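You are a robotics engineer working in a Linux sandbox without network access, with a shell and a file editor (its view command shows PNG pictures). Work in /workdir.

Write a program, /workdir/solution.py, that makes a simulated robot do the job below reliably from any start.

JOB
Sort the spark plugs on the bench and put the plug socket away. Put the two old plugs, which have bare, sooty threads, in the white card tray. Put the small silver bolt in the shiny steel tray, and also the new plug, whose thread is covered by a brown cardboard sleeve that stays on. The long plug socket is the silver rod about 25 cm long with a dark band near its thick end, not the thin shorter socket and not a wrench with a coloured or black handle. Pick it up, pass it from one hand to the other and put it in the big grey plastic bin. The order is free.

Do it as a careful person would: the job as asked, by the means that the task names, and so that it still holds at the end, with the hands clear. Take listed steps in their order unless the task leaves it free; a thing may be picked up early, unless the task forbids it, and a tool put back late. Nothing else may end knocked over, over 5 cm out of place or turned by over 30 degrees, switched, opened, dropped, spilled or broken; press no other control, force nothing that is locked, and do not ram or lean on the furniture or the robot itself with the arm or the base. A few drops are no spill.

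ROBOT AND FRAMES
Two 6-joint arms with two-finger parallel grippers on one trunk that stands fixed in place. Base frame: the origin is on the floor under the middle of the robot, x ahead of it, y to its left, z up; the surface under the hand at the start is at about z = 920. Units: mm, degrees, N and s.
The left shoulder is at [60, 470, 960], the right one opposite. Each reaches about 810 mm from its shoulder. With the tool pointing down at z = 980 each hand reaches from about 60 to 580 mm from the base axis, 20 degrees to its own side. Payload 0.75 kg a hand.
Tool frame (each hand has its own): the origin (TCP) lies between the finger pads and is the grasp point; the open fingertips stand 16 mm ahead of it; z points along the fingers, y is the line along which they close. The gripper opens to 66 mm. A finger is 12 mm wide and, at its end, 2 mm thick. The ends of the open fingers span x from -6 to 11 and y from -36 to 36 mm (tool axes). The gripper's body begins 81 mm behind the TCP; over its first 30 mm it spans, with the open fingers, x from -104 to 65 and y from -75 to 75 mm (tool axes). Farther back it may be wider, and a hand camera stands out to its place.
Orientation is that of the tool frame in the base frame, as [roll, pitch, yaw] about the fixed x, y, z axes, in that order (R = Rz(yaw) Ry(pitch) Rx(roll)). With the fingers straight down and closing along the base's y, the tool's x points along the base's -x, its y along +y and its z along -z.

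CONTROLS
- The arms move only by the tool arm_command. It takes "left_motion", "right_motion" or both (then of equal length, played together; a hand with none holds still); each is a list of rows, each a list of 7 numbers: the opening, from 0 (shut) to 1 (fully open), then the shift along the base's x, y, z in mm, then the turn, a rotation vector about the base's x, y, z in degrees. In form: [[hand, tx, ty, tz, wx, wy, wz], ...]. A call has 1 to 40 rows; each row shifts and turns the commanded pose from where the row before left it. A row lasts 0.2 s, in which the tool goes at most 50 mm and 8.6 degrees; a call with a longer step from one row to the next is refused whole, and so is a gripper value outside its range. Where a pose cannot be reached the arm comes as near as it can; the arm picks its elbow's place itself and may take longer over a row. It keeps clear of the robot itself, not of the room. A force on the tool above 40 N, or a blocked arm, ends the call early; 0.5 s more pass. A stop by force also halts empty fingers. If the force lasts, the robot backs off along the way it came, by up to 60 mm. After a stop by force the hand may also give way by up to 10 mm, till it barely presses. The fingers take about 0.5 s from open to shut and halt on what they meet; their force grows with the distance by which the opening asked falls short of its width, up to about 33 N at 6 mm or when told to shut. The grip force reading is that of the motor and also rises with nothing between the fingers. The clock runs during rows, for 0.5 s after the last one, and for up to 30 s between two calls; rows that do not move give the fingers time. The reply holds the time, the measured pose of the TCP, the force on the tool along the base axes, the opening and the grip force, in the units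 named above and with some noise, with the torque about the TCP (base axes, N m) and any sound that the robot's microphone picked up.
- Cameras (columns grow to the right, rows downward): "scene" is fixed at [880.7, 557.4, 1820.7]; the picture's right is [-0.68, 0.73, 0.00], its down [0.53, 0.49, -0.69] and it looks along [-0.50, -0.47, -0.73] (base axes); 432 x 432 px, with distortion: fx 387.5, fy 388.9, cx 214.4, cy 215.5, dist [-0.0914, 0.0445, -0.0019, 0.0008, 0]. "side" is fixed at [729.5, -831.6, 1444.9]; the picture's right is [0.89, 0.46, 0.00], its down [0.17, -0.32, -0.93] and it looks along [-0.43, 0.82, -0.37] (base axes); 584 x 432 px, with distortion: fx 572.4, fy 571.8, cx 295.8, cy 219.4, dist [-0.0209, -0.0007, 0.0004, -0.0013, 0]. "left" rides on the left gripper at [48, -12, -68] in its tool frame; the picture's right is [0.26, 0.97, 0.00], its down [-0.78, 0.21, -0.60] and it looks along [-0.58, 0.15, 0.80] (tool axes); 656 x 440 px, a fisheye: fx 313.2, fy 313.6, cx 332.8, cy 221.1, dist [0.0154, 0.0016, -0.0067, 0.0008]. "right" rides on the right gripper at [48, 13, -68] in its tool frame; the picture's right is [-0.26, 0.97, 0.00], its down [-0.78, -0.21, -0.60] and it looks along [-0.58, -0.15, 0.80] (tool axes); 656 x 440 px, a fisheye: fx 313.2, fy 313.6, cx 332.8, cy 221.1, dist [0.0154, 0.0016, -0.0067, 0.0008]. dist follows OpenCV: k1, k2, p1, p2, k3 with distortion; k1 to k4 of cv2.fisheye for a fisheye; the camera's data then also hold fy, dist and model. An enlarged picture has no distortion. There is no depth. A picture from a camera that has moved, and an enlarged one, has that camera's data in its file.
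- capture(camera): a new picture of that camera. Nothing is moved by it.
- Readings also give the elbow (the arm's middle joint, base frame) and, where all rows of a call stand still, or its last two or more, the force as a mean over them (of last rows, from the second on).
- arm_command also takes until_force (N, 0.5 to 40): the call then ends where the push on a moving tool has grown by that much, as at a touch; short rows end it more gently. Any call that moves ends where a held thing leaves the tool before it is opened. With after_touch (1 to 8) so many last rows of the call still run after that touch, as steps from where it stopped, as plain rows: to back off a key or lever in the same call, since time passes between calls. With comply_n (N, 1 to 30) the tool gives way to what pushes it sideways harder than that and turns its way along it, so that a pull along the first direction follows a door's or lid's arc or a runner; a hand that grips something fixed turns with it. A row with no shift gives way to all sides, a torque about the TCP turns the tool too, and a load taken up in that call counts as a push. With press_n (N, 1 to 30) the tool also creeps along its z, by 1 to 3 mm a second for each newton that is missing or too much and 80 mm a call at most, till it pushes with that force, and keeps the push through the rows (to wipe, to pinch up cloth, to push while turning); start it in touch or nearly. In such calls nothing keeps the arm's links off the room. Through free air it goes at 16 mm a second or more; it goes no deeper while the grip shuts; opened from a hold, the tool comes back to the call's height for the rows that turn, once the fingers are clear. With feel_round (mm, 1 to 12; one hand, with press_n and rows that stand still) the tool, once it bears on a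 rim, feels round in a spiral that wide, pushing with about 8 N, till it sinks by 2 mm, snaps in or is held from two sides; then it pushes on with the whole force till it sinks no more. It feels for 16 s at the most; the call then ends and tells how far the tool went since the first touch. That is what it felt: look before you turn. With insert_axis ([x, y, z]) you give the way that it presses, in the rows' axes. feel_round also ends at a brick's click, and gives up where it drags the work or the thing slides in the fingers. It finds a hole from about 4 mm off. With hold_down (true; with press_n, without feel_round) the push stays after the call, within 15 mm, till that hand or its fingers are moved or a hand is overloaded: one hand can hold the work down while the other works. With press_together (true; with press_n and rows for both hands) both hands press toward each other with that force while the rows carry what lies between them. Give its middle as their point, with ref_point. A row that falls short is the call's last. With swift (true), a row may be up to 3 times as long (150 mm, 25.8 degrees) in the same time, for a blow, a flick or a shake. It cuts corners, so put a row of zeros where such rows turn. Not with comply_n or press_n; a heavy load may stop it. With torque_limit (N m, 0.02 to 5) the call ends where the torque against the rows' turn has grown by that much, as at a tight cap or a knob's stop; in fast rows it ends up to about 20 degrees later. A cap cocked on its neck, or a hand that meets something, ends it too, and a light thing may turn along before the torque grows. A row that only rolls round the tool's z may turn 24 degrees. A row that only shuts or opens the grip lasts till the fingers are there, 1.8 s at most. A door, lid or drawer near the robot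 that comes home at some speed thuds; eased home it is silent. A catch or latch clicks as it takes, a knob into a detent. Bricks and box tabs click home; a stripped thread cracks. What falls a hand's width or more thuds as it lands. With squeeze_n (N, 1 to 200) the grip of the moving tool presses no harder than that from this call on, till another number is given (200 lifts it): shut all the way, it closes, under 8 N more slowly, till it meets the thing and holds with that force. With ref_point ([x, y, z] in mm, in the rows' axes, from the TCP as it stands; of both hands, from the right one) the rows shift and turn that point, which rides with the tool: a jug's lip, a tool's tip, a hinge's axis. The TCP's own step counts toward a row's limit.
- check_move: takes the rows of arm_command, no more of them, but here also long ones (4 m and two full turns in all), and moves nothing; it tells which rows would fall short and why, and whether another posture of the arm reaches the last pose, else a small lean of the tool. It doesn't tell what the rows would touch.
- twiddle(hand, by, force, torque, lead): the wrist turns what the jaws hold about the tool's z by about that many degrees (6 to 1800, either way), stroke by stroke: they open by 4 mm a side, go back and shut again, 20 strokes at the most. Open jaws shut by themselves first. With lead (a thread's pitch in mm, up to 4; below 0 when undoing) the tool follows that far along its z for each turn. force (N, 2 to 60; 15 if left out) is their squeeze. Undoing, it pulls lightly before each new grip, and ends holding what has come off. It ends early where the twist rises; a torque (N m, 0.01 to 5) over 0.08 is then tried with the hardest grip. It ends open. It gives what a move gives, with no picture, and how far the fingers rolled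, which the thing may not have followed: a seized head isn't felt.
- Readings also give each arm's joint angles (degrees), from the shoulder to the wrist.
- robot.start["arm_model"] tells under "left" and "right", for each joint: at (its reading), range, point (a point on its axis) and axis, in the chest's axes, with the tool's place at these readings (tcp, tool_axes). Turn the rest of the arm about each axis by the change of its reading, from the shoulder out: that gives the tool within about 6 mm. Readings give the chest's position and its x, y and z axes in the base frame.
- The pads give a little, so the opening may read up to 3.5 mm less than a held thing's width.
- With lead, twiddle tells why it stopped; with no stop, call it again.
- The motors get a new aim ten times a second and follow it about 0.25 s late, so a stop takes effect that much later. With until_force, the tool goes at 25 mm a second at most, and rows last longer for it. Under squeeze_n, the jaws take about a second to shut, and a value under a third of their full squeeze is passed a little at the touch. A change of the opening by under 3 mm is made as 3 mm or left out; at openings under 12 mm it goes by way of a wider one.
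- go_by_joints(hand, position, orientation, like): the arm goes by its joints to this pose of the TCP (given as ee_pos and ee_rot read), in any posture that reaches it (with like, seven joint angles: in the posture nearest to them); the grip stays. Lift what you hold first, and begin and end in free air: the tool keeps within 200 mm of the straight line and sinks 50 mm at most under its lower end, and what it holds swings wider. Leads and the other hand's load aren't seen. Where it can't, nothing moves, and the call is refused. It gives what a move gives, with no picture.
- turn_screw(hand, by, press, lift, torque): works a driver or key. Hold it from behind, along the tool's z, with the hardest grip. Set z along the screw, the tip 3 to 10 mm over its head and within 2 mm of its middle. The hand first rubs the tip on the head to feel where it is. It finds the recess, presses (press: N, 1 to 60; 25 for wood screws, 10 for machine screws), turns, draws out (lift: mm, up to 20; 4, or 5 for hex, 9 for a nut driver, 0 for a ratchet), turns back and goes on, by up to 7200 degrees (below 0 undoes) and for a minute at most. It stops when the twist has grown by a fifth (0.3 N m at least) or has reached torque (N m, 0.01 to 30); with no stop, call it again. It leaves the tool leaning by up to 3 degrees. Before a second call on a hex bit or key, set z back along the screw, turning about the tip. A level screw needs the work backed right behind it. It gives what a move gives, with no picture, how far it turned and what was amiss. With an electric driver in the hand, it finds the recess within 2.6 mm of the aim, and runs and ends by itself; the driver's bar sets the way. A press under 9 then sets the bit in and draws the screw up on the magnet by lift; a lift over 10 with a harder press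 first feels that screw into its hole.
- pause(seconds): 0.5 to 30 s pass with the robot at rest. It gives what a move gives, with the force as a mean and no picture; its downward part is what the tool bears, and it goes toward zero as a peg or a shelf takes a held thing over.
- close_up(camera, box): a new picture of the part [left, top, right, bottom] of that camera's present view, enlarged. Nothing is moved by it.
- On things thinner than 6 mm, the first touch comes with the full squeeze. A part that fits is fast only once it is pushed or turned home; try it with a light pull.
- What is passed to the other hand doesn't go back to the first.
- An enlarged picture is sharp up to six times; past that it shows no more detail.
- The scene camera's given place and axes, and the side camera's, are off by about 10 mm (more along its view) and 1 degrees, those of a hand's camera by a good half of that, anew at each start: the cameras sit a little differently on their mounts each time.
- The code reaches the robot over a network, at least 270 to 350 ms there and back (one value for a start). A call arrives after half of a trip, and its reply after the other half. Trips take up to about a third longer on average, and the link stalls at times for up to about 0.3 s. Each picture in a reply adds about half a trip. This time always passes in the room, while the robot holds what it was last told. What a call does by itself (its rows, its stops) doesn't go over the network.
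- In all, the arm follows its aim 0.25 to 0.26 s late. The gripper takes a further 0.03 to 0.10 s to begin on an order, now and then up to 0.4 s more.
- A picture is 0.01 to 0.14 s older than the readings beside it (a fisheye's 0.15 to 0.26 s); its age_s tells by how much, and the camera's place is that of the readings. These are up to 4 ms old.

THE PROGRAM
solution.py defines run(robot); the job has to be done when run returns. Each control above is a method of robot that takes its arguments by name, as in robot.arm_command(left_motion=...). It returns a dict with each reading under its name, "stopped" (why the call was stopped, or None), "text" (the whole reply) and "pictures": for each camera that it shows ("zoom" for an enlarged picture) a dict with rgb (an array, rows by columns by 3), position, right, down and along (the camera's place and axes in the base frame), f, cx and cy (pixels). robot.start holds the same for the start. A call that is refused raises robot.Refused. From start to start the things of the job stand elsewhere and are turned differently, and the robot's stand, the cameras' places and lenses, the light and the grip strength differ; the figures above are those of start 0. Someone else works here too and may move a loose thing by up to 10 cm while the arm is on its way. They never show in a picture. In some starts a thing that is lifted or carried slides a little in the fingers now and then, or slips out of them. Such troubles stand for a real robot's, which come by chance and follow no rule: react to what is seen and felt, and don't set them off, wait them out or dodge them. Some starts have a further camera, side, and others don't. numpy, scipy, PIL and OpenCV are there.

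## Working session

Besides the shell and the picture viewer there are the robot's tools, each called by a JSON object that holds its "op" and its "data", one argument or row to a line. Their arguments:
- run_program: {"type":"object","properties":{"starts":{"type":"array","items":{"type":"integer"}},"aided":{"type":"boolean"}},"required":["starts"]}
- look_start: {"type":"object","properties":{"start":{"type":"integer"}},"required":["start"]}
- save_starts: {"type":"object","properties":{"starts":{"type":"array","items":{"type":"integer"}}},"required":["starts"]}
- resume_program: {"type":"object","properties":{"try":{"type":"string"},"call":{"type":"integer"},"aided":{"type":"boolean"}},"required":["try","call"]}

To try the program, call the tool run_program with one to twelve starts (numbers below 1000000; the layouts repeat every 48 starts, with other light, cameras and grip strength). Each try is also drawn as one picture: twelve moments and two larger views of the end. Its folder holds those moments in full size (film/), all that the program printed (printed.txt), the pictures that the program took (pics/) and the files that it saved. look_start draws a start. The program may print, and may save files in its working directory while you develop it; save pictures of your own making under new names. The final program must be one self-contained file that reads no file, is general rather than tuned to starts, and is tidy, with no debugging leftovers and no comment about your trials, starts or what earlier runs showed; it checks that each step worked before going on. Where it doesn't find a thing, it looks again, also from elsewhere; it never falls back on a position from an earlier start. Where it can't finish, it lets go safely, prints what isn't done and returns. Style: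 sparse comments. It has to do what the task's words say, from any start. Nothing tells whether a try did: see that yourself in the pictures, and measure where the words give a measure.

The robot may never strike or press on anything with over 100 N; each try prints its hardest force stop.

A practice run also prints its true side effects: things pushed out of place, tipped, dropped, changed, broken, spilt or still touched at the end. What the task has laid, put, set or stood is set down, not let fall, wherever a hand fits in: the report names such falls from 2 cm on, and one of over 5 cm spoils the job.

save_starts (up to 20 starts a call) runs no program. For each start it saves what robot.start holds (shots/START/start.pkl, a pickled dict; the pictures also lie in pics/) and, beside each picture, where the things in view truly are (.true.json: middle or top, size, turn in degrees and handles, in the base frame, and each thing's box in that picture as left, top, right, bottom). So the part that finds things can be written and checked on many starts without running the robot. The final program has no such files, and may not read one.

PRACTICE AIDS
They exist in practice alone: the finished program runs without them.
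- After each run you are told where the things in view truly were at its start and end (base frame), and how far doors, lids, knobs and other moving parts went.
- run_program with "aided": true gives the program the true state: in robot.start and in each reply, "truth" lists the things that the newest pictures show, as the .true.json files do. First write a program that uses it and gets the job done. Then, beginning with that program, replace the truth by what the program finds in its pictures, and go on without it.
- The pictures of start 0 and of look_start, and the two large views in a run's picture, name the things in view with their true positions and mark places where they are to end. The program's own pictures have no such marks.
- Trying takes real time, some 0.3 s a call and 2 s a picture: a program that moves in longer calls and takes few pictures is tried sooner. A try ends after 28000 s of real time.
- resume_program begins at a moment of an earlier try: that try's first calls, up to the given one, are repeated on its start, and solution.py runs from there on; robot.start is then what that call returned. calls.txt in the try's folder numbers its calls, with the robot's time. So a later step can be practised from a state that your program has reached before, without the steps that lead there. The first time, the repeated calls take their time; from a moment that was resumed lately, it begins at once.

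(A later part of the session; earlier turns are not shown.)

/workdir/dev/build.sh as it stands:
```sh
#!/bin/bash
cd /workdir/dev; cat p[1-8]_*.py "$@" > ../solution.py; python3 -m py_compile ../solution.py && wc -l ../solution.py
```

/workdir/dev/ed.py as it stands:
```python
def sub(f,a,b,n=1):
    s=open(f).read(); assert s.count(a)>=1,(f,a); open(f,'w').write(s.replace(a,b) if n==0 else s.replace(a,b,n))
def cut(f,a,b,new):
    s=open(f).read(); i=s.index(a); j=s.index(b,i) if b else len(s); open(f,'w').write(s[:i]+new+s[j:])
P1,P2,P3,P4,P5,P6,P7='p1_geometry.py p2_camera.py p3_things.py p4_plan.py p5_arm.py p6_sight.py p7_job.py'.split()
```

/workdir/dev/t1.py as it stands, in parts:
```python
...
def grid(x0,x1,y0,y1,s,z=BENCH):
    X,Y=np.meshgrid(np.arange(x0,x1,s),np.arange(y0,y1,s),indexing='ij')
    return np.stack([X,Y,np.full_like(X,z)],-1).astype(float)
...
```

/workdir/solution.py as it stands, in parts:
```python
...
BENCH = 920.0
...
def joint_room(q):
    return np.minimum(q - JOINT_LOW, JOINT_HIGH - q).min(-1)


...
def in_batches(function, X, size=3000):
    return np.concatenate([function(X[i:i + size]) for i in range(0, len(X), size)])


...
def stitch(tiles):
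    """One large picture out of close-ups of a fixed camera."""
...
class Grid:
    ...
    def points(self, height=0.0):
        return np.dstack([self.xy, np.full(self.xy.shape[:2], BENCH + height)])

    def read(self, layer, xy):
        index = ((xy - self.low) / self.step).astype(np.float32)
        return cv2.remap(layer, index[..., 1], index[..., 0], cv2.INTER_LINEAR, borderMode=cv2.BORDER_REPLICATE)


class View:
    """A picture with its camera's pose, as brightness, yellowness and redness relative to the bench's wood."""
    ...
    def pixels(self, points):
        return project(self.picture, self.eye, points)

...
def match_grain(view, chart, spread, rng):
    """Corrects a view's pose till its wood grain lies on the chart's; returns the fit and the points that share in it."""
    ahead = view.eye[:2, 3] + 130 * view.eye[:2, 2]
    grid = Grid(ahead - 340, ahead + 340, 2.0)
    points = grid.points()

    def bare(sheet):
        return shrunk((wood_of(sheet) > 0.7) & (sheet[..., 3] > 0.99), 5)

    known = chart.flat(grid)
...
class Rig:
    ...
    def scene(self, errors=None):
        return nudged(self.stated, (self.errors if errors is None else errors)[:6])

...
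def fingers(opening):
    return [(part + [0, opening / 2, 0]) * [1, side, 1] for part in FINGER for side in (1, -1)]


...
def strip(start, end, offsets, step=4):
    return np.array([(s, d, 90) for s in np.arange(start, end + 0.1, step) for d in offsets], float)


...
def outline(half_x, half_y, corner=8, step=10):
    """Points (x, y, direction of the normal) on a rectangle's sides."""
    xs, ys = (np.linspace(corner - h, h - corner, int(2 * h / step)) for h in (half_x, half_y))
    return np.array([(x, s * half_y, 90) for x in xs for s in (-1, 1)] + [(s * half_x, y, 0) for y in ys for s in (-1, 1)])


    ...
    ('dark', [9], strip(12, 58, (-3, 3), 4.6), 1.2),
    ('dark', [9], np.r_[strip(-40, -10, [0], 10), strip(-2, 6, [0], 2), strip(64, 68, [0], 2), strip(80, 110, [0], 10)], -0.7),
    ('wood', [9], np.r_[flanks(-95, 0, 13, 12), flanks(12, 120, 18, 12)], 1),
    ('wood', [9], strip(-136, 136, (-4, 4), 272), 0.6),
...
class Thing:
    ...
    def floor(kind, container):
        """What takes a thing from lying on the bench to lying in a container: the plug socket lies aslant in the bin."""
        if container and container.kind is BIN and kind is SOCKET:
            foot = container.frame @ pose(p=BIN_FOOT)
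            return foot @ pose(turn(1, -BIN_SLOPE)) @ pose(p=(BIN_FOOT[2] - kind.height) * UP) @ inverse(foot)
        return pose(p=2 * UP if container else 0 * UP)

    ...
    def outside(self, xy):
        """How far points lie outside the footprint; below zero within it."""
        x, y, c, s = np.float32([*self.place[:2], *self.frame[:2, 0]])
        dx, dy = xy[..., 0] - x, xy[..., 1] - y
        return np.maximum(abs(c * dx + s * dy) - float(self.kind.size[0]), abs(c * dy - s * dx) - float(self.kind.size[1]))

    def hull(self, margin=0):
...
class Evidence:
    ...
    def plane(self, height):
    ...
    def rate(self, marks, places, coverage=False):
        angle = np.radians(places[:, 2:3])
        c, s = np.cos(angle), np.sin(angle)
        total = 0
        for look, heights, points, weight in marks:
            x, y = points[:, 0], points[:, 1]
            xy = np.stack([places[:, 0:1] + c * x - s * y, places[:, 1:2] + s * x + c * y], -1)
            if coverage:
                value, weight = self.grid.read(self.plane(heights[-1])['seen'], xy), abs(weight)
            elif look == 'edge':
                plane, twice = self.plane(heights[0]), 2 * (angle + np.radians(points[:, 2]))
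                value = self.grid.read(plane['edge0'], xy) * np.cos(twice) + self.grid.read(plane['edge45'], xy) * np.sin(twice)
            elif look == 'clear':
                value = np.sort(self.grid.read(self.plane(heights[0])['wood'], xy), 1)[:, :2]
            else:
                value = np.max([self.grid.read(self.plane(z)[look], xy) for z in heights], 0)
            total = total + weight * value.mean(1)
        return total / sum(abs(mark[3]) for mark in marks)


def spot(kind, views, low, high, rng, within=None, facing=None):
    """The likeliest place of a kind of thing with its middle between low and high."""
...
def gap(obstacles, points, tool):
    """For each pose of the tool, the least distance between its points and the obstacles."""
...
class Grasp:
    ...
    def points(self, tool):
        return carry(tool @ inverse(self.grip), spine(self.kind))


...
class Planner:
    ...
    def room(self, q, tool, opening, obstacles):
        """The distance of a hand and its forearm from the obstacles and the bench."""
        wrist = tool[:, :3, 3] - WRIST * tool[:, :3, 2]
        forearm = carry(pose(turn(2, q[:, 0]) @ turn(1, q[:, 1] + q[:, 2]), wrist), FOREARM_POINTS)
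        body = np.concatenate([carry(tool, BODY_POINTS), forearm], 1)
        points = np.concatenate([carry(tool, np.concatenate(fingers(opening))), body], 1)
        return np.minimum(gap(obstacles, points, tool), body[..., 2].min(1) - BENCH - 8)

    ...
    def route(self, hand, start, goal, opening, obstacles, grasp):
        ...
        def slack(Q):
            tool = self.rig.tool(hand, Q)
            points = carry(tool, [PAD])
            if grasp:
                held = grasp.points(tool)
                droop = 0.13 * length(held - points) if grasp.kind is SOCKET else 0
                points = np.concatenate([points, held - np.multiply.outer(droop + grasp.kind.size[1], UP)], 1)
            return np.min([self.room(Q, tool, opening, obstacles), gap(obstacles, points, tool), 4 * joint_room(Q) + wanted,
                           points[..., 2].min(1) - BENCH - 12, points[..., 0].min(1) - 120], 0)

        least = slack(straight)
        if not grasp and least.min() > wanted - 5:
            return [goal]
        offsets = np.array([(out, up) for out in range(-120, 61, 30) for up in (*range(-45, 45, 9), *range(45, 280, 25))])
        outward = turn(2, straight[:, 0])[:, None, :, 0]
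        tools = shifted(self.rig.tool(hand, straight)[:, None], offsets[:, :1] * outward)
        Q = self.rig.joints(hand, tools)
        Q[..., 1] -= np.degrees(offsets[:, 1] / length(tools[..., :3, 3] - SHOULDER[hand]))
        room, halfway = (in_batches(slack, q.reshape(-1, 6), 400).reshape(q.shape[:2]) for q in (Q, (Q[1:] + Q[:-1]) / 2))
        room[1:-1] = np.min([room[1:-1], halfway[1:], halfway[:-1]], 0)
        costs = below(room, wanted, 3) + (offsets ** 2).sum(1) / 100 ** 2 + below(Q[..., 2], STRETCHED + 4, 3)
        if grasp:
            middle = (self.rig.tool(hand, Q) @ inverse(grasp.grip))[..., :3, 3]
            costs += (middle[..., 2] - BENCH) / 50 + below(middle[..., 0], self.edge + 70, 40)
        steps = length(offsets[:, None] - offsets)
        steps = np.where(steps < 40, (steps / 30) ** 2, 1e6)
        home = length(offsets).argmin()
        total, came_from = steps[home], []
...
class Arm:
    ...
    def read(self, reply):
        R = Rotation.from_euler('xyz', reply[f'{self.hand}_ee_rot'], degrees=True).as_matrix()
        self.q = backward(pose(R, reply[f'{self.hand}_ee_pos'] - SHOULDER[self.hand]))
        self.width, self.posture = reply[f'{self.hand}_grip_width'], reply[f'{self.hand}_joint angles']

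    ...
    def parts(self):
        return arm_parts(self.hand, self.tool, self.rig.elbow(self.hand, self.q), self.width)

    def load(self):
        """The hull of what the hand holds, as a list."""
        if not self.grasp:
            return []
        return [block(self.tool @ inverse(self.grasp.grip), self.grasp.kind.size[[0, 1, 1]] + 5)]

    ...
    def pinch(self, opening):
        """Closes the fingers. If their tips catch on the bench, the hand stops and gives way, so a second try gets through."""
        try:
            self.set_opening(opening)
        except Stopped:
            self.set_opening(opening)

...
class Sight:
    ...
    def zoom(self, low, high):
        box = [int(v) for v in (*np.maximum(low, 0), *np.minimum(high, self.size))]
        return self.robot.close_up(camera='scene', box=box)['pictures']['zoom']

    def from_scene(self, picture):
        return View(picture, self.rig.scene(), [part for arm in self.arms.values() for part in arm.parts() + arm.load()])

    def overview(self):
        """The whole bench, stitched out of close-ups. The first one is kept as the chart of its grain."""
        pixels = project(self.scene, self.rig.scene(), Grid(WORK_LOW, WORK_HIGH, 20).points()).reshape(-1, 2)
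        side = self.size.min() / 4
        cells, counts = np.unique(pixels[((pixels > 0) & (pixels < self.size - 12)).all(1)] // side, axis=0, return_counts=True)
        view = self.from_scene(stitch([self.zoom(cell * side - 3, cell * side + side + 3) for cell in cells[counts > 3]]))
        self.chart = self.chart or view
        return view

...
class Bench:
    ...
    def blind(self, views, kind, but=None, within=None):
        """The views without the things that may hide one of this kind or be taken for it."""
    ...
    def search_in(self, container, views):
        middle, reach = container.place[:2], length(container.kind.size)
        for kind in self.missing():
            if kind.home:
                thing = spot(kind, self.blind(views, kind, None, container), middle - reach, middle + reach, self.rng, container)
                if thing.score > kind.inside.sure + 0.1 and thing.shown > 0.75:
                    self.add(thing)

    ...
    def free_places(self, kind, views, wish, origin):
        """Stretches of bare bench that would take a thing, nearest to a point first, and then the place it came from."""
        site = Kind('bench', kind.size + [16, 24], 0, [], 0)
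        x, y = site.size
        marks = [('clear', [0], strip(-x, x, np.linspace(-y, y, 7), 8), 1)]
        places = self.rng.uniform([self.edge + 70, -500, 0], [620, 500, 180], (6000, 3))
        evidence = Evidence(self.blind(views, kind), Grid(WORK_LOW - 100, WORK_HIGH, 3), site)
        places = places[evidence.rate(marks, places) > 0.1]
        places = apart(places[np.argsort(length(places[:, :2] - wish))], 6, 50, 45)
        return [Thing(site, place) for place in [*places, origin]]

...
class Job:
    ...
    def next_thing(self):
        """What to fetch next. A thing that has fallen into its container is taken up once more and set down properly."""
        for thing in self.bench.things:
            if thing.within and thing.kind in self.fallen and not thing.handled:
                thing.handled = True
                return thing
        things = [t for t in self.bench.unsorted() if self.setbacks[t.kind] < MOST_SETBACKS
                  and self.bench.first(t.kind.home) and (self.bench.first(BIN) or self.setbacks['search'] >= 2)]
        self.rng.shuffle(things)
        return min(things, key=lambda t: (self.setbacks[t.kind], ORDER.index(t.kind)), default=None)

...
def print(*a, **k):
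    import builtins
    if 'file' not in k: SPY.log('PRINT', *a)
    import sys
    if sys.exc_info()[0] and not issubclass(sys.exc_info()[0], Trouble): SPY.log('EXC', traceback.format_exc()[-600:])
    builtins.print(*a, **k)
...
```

{"op": "run_program", "data": {
  "starts": [86,99,106,109,113,134],
  "aided": true
}}

```text
start 86: the program ran to its end; ended at 345 s after 173 calls; force stops 0; side effects: none; picture: runs/034_start86/film.png
truly, at the start (base frame, mm): old number 1 spark plug middle [365.0, 101.0, 927.0], turned -90.0 degrees; white card tray middle [550.0, 60.0, 935.0], turned 14.0 degrees; old number 2 spark plug middle [385.0, 31.0, 927.0], turned -90.0 degrees; coil bolt middle [415.0, 184.0, 925.0], turned -90.0 degrees; steel parts tray middle [527.0, 305.0, 932.0], turned 76.0 degrees; new spark plug middle [365.0, 252.0, 927.0], turned -87.0 degrees; long spark plug socket middle [429.0, 425.0, 929.0], turned 0.0 degrees; parts bin middle [400.0, -104.0, 982.0], turned 85.0 degrees; cardboard plug sleeve middle [397.0, 251.0, 929.0], turned -87.0 degrees; number 2 plug box middle [610.0, -470.0, 932.0], turned 80.0 degrees; end flap middle [621.0, -408.0, 947.0], turned to 100.0 degrees (shut 0.0, open 170.0); cardboard plug sleeve middle [614.0, -304.0, 927.0], turned -150.0 degrees; end flap middle [669.0, -403.0, 953.0], turned to 130.0 degrees (shut 0.0, open 170.0); cardboard plug sleeve middle [573.0, -230.0, 927.0], turned -80.0 degrees
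truly, at the end (base frame, mm): old number 1 spark plug middle [543.0, 69.0, 931.0], turned -75.0 degrees; white card tray middle [549.0, 64.0, 935.0], turned 13.0 degrees; old number 2 spark plug middle [546.0, 42.0, 931.0], turned -69.0 degrees; coil bolt middle [540.0, 303.0, 929.0], turned -112.0 degrees; steel parts tray middle [526.0, 304.0, 932.0], turned 76.0 degrees; new spark plug middle [511.0, 309.0, 931.0], turned -9.0 degrees; long spark plug socket middle [418.0, -90.0, 968.0], turned 173.0 degrees; parts bin middle [400.0, -104.0, 982.0], turned 85.0 degrees; cardboard plug sleeve middle [519.0, 340.0, 933.0], turned -9.0 degrees; number 2 plug box middle [610.0, -470.0, 932.0], turned 80.0 degrees
truly, parts that move: end flap turns from 0 (shut) to 170 (open) degrees: 100 at the start, 100 to 100 on the way, 100 at the end; end flap turns from 0 (shut) to 170 (open) degrees: 130 at the start, 130 to 130 on the way, 130 at the end; end flap turns from 0 (shut) to 170 (open) degrees: 0 at the start, 0 to 0 on the way, 0 at the end; blue ratchet reverse lever turns from -25 (shut) to 25 (open) degrees: 25 at the start, 25 to 25 on the way, 25 at the end
Done: the plugs and the bolt are in their trays, and the plug socket is in the bin.

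start 99: the program ran to its end; ended at 336 s after 178 calls; force stops 0; side effects: none; picture: runs/034_start99/film.png
truly, at the start (base frame, mm): old number 1 spark plug middle [365.0, 101.0, 927.0], turned -90.0 degrees; white card tray middle [533.0, 136.0, 935.0], turned -1.0 degrees; old number 2 spark plug middle [385.0, 31.0, 927.0], turned -90.0 degrees; coil bolt middle [415.0, 184.0, 925.0], turned -90.0 degrees; steel parts tray middle [537.0, 307.0, 932.0], turned 97.0 degrees; new spark plug middle [365.0, 252.0, 927.0], turned -87.0 degrees; long spark plug socket middle [429.0, 425.0, 929.0], turned 0.0 degrees; parts bin middle [494.0, -100.0, 982.0], turned -84.0 degrees; cardboard plug sleeve middle [397.0, 251.0, 929.0], turned -87.0 degrees; number 2 plug box middle [610.0, -470.0, 932.0], turned 80.0 degrees; end flap middle [621.0, -408.0, 947.0], turned to 100.0 degrees (shut 0.0, open 170.0); cardboard plug sleeve middle [614.0, -304.0, 927.0], turned -150.0 degrees; end flap middle [669.0, -403.0, 953.0], turned to 130.0 degrees (shut 0.0, open 170.0); cardboard plug sleeve middle [573.0, -230.0, 927.0], turned -80.0 degrees
truly, at the end (base frame, mm): old number 1 spark plug middle [535.0, 120.0, 931.0], turned -92.0 degrees; white card tray middle [534.0, 134.0, 935.0], turned -1.0 degrees; old number 2 spark plug middle [540.0, 150.0, 931.0], turned -87.0 degrees; coil bolt middle [561.0, 305.0, 929.0], turned 148.0 degrees; steel parts tray middle [535.0, 307.0, 932.0], turned 97.0 degrees; new spark plug middle [522.0, 304.0, 931.0], turned 13.0 degrees; long spark plug socket middle [483.0, -101.0, 967.0], turned -84.0 degrees; parts bin middle [494.0, -100.0, 982.0], turned -84.0 degrees; cardboard plug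 sleeve middle [517.0, 335.0, 933.0], turned 13.0 degrees; number 2 plug box middle [610.0, -470.0, 932.0], turned 80.0 degrees
truly, parts that move: end flap turns from 0 (shut) to 170 (open) degrees: 100 at the start, 100 to 100 on the way, 100 at the end; end flap turns from 0 (shut) to 170 (open) degrees: 130 at the start, 130 to 130 on the way, 130 at the end
Done: the plugs and the bolt are in their trays, and the plug socket is in the bin.

start 106: the program ran to its end; ended at 349 s after 174 calls; force stops 0; side effects: none; picture: runs/034_start106/film.png
truly, at the start (base frame, mm): old number 1 spark plug middle [365.0, 101.0, 927.0], turned -90.0 degrees; white card tray middle [524.0, 141.0, 935.0], turned 70.0 degrees; old number 2 spark plug middle [385.0, 31.0, 927.0], turned -90.0 degrees; coil bolt middle [415.0, 184.0, 925.0], turned -90.0 degrees; steel parts tray middle [541.0, 349.0, 932.0], turned -5.0 degrees; new spark plug middle [365.0, 252.0, 927.0], turned -87.0 degrees; long spark plug socket middle [429.0, 425.0, 929.0], turned 0.0 degrees; parts bin middle [400.0, -82.0, 982.0], turned 84.0 degrees; cardboard plug sleeve middle [397.0, 251.0, 929.0], turned -87.0 degrees; number 2 plug box middle [610.0, -470.0, 932.0], turned 80.0 degrees; end flap middle [621.0, -408.0, 947.0], turned to 100.0 degrees (shut 0.0, open 170.0); cardboard plug sleeve middle [614.0, -304.0, 927.0], turned -150.0 degrees; end flap middle [669.0, -403.0, 953.0], turned to 130.0 degrees (shut 0.0, open 170.0); cardboard plug sleeve middle [573.0, -230.0, 927.0], turned -80.0 degrees
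truly, at the end (base frame, mm): old number 1 spark plug middle [513.0, 151.0, 931.0], turned -34.0 degrees; white card tray middle [524.0, 141.0, 935.0], turned 70.0 degrees; old number 2 spark plug middle [538.0, 136.0, 931.0], turned -25.0 degrees; coil bolt middle [540.0, 338.0, 929.0], turned -60.0 degrees; steel parts tray middle [542.0, 348.0, 932.0], turned -5.0 degrees; new spark plug middle [547.0, 365.0, 931.0], turned 91.0 degrees; long spark plug socket middle [414.0, -65.0, 968.0], turned 110.0 degrees; parts bin middle [400.0, -82.0, 982.0], turned 84.0 degrees; cardboard plug sleeve middle [515.0, 367.0, 933.0], turned 91.0 degrees; number 2 plug box middle [610.0, -470.0, 932.0], turned 80.0 degrees
truly, parts that move: end flap turns from 0 (shut) to 170 (open) degrees: 100 at the start, 100 to 100 on the way, 100 at the end; end flap turns from 0 (shut) to 170 (open) degrees: 130 at the start, 130 to 130 on the way, 130 at the end; end flap turns from 0 (shut) to 170 (open) degrees: 100 at the start, 100 to 100 on the way, 100 at the end; blue ratchet reverse lever turns from -25 (shut) to 25 (open) degrees: 25 at the start, 25 to 25 on the way, 25 at the end; blue ratchet square drive turns from 0 (shut) to 360 (open) degrees: 0 at the start, 0 to 0 on the way, 0 at the end
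Done: the plugs and the bolt are in their trays, and the plug socket is in the bin.

start 109: the program ran to its end; ended at 354 s after 193 calls; force stops 0; side effects: none; picture: runs/034_start109/film.png
truly, at the start (base frame, mm): old number 1 spark plug middle [365.0, 51.0, 927.0], turned -90.0 degrees; white card tray middle [557.0, 57.0, 935.0], turned -57.0 degrees; old number 2 spark plug middle [385.0, -19.0, 927.0], turned -90.0 degrees; coil bolt middle [415.0, 134.0, 925.0], turned -90.0 degrees; steel parts tray middle [527.0, 264.0, 932.0], turned 80.0 degrees; new spark plug middle [365.0, 202.0, 927.0], turned -87.0 degrees; long spark plug socket middle [429.0, 375.0, 929.0], turned 0.0 degrees; parts bin middle [403.0, -236.0, 982.0], turned 147.0 degrees; cardboard plug sleeve middle [397.0, 201.0, 929.0], turned -87.0 degrees; end flap middle [621.0, -458.0, 947.0], turned to 100.0 degrees (shut 0.0, open 170.0); number 2 plug box middle [610.0, -520.0, 932.0], turned 80.0 degrees; cardboard plug sleeve middle [573.0, -280.0, 927.0], turned -80.0 degrees; cardboard plug sleeve middle [614.0, -354.0, 927.0], turned -150.0 degrees; end flap middle [669.0, -453.0, 953.0], turned to 130.0 degrees (shut 0.0, open 170.0)
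truly, at the end (base frame, mm): old number 1 spark plug middle [541.0, 52.0, 931.0], turned -156.0 degrees; white card tray middle [554.0, 56.0, 935.0], turned -57.0 degrees; old number 2 spark plug middle [569.0, 68.0, 931.0], turned -141.0 degrees; coil bolt middle [509.0, 269.0, 929.0], turned -179.0 degrees; steel parts tray middle [521.0, 265.0, 932.0], turned 80.0 degrees; new spark plug middle [540.0, 264.0, 931.0], turned 163.0 degrees; long spark plug socket middle [416.0, -216.0, 970.0], turned -173.0 degrees; parts bin middle [403.0, -236.0, 982.0], turned 147.0 degrees; end flap middle [621.0, -458.0, 947.0], turned to 100.0 degrees (shut 0.0, open 170.0); number 2 plug box middle [610.0, -520.0, 932.0], turned 80.0 degrees
truly, parts that move: end flap turns from 0 (shut) to 170 (open) degrees: 100 at the start, 100 to 100 on the way, 100 at the end; end flap turns from 0 (shut) to 170 (open) degrees: 130 at the start, 130 to 130 on the way, 130 at the end; end flap turns from 0 (shut) to 170 (open) degrees: 100 at the start, 100 to 100 on the way, 100 at the end
Setback: the left arm was stopped (stopped in row 8 (left hand): the held thing left the tool; the commanded pose is now the measured one).
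Done: the plugs and the bolt are in their trays, and the plug socket is in the bin.

start 113: the program ran to its end; ended at 344 s after 176 calls; force stops 0; side effects: none; picture: runs/034_start113/film.png
truly, at the start (base frame, mm): old number 1 spark plug middle [415.0, 51.0, 927.0], turned -90.0 degrees; white card tray middle [573.0, 16.0, 935.0], turned -129.0 degrees; old number 2 spark plug middle [435.0, -19.0, 927.0], turned -90.0 degrees; coil bolt middle [465.0, 134.0, 925.0], turned -90.0 degrees; steel parts tray middle [590.0, 270.0, 932.0], turned -90.0 degrees; new spark plug middle [415.0, 202.0, 927.0], turned -87.0 degrees; long spark plug socket middle [479.0, 375.0, 929.0], turned 0.0 degrees; parts bin middle [424.0, -222.0, 982.0], turned 170.0 degrees; cardboard plug sleeve middle [447.0, 201.0, 929.0], turned -87.0 degrees; end flap middle [671.0, -458.0, 947.0], turned to 100.0 degrees (shut 0.0, open 170.0); number 2 plug box middle [660.0, -520.0, 932.0], turned 80.0 degrees; cardboard plug sleeve middle [623.0, -280.0, 927.0], turned -80.0 degrees; cardboard plug sleeve middle [664.0, -354.0, 927.0], turned -150.0 degrees
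truly, at the end (base frame, mm): old number 1 spark plug middle [579.0, -4.0, 931.0], turned -33.0 degrees; white card tray middle [571.0, 17.0, 935.0], turned -129.0 degrees; old number 2 spark plug middle [560.0, 19.0, 931.0], turned -42.0 degrees; coil bolt middle [601.0, 272.0, 929.0], turned 122.0 degrees; steel parts tray middle [589.0, 273.0, 932.0], turned -90.0 degrees; new spark plug middle [572.0, 276.0, 931.0], turned 6.0 degrees; long spark plug socket middle [422.0, -205.0, 967.0], turned 173.0 degrees; parts bin middle [424.0, -222.0, 982.0], turned 170.0 degrees
truly, parts that move: end flap turns from 0 (shut) to 170 (open) degrees: 100 at the start, 100 to 100 on the way, 100 at the end; end flap turns from 0 (shut) to 170 (open) degrees: 100 at the start, 100 to 100 on the way, 100 at the end; end flap turns from 0 (shut) to 170 (open) degrees: 130 at the start, 130 to 130 on the way, 130 at the end
Done: the plugs and the bolt are in their trays, and the plug socket is in the bin.

start 134: the program ran to its end; ended at 383 s after 196 calls; force stops 0; side effects: none; picture: runs/034_start134/film.png
truly, at the start (base frame, mm): old number 1 spark plug middle [365.0, 101.0, 927.0], turned -90.0 degrees; white card tray middle [550.0, 60.0, 935.0], turned 14.0 degrees; old number 2 spark plug middle [385.0, 31.0, 927.0], turned -90.0 degrees; coil bolt middle [415.0, 184.0, 925.0], turned -90.0 degrees; steel parts tray middle [527.0, 305.0, 932.0], turned 76.0 degrees; new spark plug middle [365.0, 252.0, 927.0], turned -87.0 degrees; long spark plug socket middle [429.0, 425.0, 929.0], turned 0.0 degrees; parts bin middle [400.0, -104.0, 982.0], turned 85.0 degrees; cardboard plug sleeve middle [397.0, 251.0, 929.0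], turned -87.0 degrees; number 2 plug box middle [610.0, -470.0, 932.0], turned 80.0 degrees; end flap middle [621.0, -408.0, 947.0], turned to 100.0 degrees (shut 0.0, open 170.0); cardboard plug sleeve middle [614.0, -304.0, 927.0], turned -150.0 degrees; end flap middle [669.0, -403.0, 953.0], turned to 130.0 degrees (shut 0.0, open 170.0); cardboard plug sleeve middle [573.0, -230.0, 927.0], turned -80.0 degrees
truly, at the end (base frame, mm): old number 1 spark plug middle [542.0, 63.0, 931.0], turned -73.0 degrees; white card tray middle [549.0, 63.0, 935.0], turned 14.0 degrees; old number 2 spark plug middle [551.0, 50.0, 931.0], turned -72.0 degrees; coil bolt middle [536.0, 303.0, 929.0], turned 2.0 degrees; steel parts tray middle [527.0, 305.0, 932.0], turned 76.0 degrees; new spark plug middle [511.0, 310.0, 931.0], turned -8.0 degrees; long spark plug socket middle [410.0, -115.0, 967.0], turned 173.0 degrees; parts bin middle [400.0, -104.0, 982.0], turned 85.0 degrees; cardboard plug sleeve middle [518.0, 340.0, 933.0], turned -8.0 degrees; number 2 plug box middle [610.0, -470.0, 932.0], turned 80.0 degrees
truly, parts that move: end flap turns from 0 (shut) to 170 (open) degrees: 100 at the start, 100 to 100 on the way, 100 at the end; end flap turns from 0 (shut) to 170 (open) degrees: 130 at the start, 130 to 130 on the way, 130 at the end; end flap turns from 0 (shut) to 170 (open) degrees: 0 at the start, 0 to 0 on the way, 0 at the end; end flap turns from 0 (shut) to 170 (open) degrees: 100 at the start, 100 to 100 on the way, 100 at the end
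Setback: the left arm was stopped (stopped in row 3 (left hand): the held thing left the tool; the commanded pose is now the measured one).
Done: the plugs and the bolt are in their trays, and the plug socket is in the bin.
```

```bash
cd /workdir/dev; ./build.sh; python3 -m pyflakes ../solution.py 2>&1 | head; awk 'length>120{print FILENAME": "FNR": "length}' p[1-7]_*.py; python3 - <<'E'
import ast,re,collections
s=open('/workdir/solution.py').read();t=ast.parse(s)
words=collections.Counter(re.findall(r'\w+',s))
for n in ast.walk(t):
    if isinstance(n,(ast.FunctionDef,ast.ClassDef)) and words[n.name]<2: print('unused def',n.name)
    if isinstance(n,ast.Name) and isinstance(n.ctx,ast.Store) and words[n.id]<2: print('unused name',n.id)
    if isinstance(n,ast.Attribute) and isinstance(n.ctx,ast.Store) and words[n.attr]<2: print('unused attr',n.attr)
for f in ast.walk(t):
    if isinstance(f,ast.FunctionDef):
        used={n.id for n in ast.walk(f) if isinstance(n,ast.Name) and isinstance(n.ctx,ast.Load)}
        for a in f.args.args:
            if a.arg not in used and a.arg!='self': print('unused arg',f.name,a.arg)
        for n in ast.walk(f):
            if isinstance(n,ast.Name) and isinstance(n.ctx,ast.Store) and n.id not in used and n.id!='_': print('unused local',f.name,n.id)
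E
grep -n '#' ../solution.py | grep -v '# ------' | cut -c1-170; grep -n 'open(\|truth\|pickle\|import' ../solution.py
```

```text
1856 ../solution.py
python3.13: No module named pyflakes
p2_camera.py: 152: 122
p3_things.py: 55: 123
p3_things.py: 124: 127
p3_things.py: 151: 121
p3_things.py: 165: 123
p3_things.py: 226: 128
p4_plan.py: 332: 124
p4_plan.py: 338: 122
p4_plan.py: 343: 122
p5_arm.py: 129: 127
p6_sight.py: 21: 121
p6_sight.py: 27: 128
p6_sight.py: 28: 122
p6_sight.py: 124: 129
p6_sight.py: 174: 121
p7_job.py: 363: 121
unused def run
unused arg distance over
22:STRETCHED = 46.0  # with the elbow straighter than this, joint friction can read as an overload
24:PAD = np.array([3.0, 0.0, 16.0])  # midway between the fingertips, in the tool frame
364:    # joint zeros, the shoulder's place and turn, the camera's place and turn about the fingertips
717:        # the marks lie on its round back, which a slanting view shifts along its axis
739:UNFIT = 100.0  # a cost from here on marks a plan that can't be carried out
1103:    LAGS = np.array([[-0.15, -0.25, -0.1, -0.15, -0.1, -0.1], [0.15, 1.85, 0.9, 0.1, 0.3, 0.1]])  # rising, falling
1441:    # moving about
1467:    # getting to know the bench
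1597:    # handling
1636:        # in a rolled hand the lower finger stands on the bench first, so it gets down fully only half shut
1765:    # the course of the work
5:import collections
6:import copy
7:import itertools
9:import cv2
10:import numpy as np
11:from scipy.spatial import cKDTree
12:from scipy.spatial.transform import Rotation
```

```bash
cd /workdir/dev; cp ../solution.py /tmp/before.py; cat > e.py <<'E'
exec(open('ed.py').read())
sub(P2,"""Corrects a view's pose till its wood grain lies on the chart's; returns the fit and the points that share in it.""",
 """Corrects a view's pose till its wood grain lies on the chart's; returns the fit and the matched points.""")
sub(P3,"""    return np.array([(x, s * half_y, 90) for x in xs for s in (-1, 1)] + [(s * half_x, y, 0) for y in ys for s in (-1, 1)])""",
"""    return np.array([(x, s * half_y, 90) for x in xs for s in (-1, 1)]
                    + [(s * half_x, y, 0) for y in ys for s in (-1, 1)])""")
sub(P3,"""np.r_[strip(-40, -10, [0], 10), strip(-2, 6, [0], 2), strip(64, 68, [0], 2), strip(80, 110, [0], 10)], -0.7),""",
"""np.r_[strip(-40, -10, [0], 10), strip(-2, 6, [0], 2),
                        strip(64, 68, [0], 2), strip(80, 110, [0], 10)], -0.7),""")
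sub(P3,"What takes a thing from lying on the bench to lying in a container: the plug socket lies aslant in the bin.","What takes a thing from the bench into a container: the plug socket lies aslant in the bin.")
sub(P3,"""        return np.maximum(abs(c * dx + s * dy) - float(self.kind.size[0]), abs(c * dy - s * dx) - float(self.kind.size[1]))""",
"""        return np.maximum(abs(c * dx + s * dy) - float(self.kind.size[0]),
                          abs(c * dy - s * dx) - float(self.kind.size[1]))""")
sub(P3,"""                value = self.grid.read(plane['edge0'], xy) * np.cos(twice) + self.grid.read(plane['edge45'], xy) * np.sin(twice)""",
"""                value = (self.grid.read(plane['edge0'], xy) * np.cos(twice)
                         + self.grid.read(plane['edge45'], xy) * np.sin(twice))""")
sub(P4,"""            return np.min([self.room(Q, tool, opening, obstacles), gap(obstacles, points, tool), 4 * joint_room(Q) + wanted,
                           points[..., 2].min(1) - BENCH - 12, points[..., 0].min(1) - 120], 0)""",
"""            return np.min([self.room(Q, tool, opening, obstacles), gap(obstacles, points, tool),
                           4 * joint_room(Q) + wanted, points[..., 2].min(1) - BENCH - 12,
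                           points[..., 0].min(1) - 120], 0)""")
sub(P4,"""        offsets = np.array([(out, up) for out in range(-120, 61, 30) for up in (*range(-45, 45, 9), *range(45, 280, 25))])""",
"""        offsets = np.array([(out, up) for out in range(-120, 61, 30)
                            for up in (*range(-45, 45, 9), *range(45, 280, 25))])""")
sub(P4,"""        room, halfway = (in_batches(slack, q.reshape(-1, 6), 400).reshape(q.shape[:2]) for q in (Q, (Q[1:] + Q[:-1]) / 2))""",
"""        room, halfway = (in_batches(slack, q.reshape(-1, 6), 400).reshape(q.shape[:2])
                         for q in (Q, (Q[1:] + Q[:-1]) / 2))""")
sub(P5,"Closes the fingers. If their tips catch on the bench, the hand stops and gives way, so a second try gets through.","Closes the fingers; if a stop by force halts them, the hand has given way and they are closed again.")
sub(P6,"""        return View(picture, self.rig.scene(), [part for arm in self.arms.values() for part in arm.parts() + arm.load()])""",
"""        return View(picture, self.rig.scene(),
                    [part for arm in self.arms.values() for part in arm.parts() + arm.load()])""")
sub(P6,"""        cells, counts = np.unique(pixels[((pixels > 0) & (pixels < self.size - 12)).all(1)] // side, axis=0, return_counts=True)
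        view = self.from_scene(stitch([self.zoom(cell * side - 3, cell * side + side + 3) for cell in cells[counts > 3]]))""",
"""        pixels = pixels[((pixels > 0) & (pixels < self.size - 12)).all(1)]
        cells, counts = np.unique(pixels // side, axis=0, return_counts=True)
        tiles = [self.zoom(cell * side - 3, cell * side + side + 3) for cell in cells[counts > 3]]
        view = self.from_scene(stitch(tiles))""")
sub(P6,"""                thing = spot(kind, self.blind(views, kind, None, container), middle - reach, middle + reach, self.rng, container)""",
"""                inside = self.blind(views, kind, None, container)
                thing = spot(kind, inside, middle - reach, middle + reach, self.rng, container)""")
sub(P6,"Stretches of bare bench that would take a thing, nearest to a point first, and then the place it came from.","Stretches of bare bench for a thing, nearest to a point first, and then the place it came from.")
sub(P7,"What to fetch next. A thing that has fallen into its container is taken up once more and set down properly.","What to fetch next. A thing that fell into its container is taken up again and set down properly.")
E
python3 e.py; ./build.sh; awk 'length>120{print FILENAME": "FNR": "length}' ../solution.py; diff <(python3 -c "import ast;print(ast.unparse(ast.parse(open('/tmp/before.py').read())))") <(python3 -c "import ast;print(ast.unparse(ast.parse(open('/workdir/solution.py').read())))") | cut -c1-130 | grep -v '"""'
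```

```text
1867 ../solution.py
258c258
---
490c490
---
1059c1059
---
1101,1102c1101,1104
<         cells, counts = np.unique(pixels[((pixels > 0) & (pixels < self.size - 12)).all(1)] // side, axis=0, return_counts=True)
<         view = self.from_scene(stitch([self.zoom(cell * side - 3, cell * side + side + 3) for cell in cells[counts > 3]]))
---
>         pixels = pixels[((pixels > 0) & (pixels < self.size - 12)).all(1)]
>         cells, counts = np.unique(pixels // side, axis=0, return_counts=True)
>         tiles = [self.zoom(cell * side - 3, cell * side + side + 3) for cell in cells[counts > 3]]
>         view = self.from_scene(stitch(tiles))
1196c1198,1199
<                 thing = spot(kind, self.blind(views, kind, None, container), middle - reach, middle + reach, self.rng, container
---
>                 inside = self.blind(views, kind, None, container)
>                 thing = spot(kind, inside, middle - reach, middle + reach, self.rng, container)
1246c1249
---
1602c1605
---
```

```bash
cd /workdir/dev; ./build.sh dbg.py; python3 -c "
import random;random.seed(5)
L=random.sample(range(40),24);print([48*random.randrange(10,9000)+l for l in L]);print(L)"
```

```text
1964 ../solution.py
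[306759, 125968, 57046, 109617, 350305, 100109, 104463, 1875, 4666, 165200, 169931, 130932, 131403, 227959, 247116, 156881, 424542, 161538, 143354, 155280, 301830, 235453, 17432, 284501]
[39, 16, 22, 33, 1, 29, 15, 3, 10, 32, 11, 36, 27, 7, 12, 17, 30, 18, 26, 0, 6, 13, 8, 5]
```

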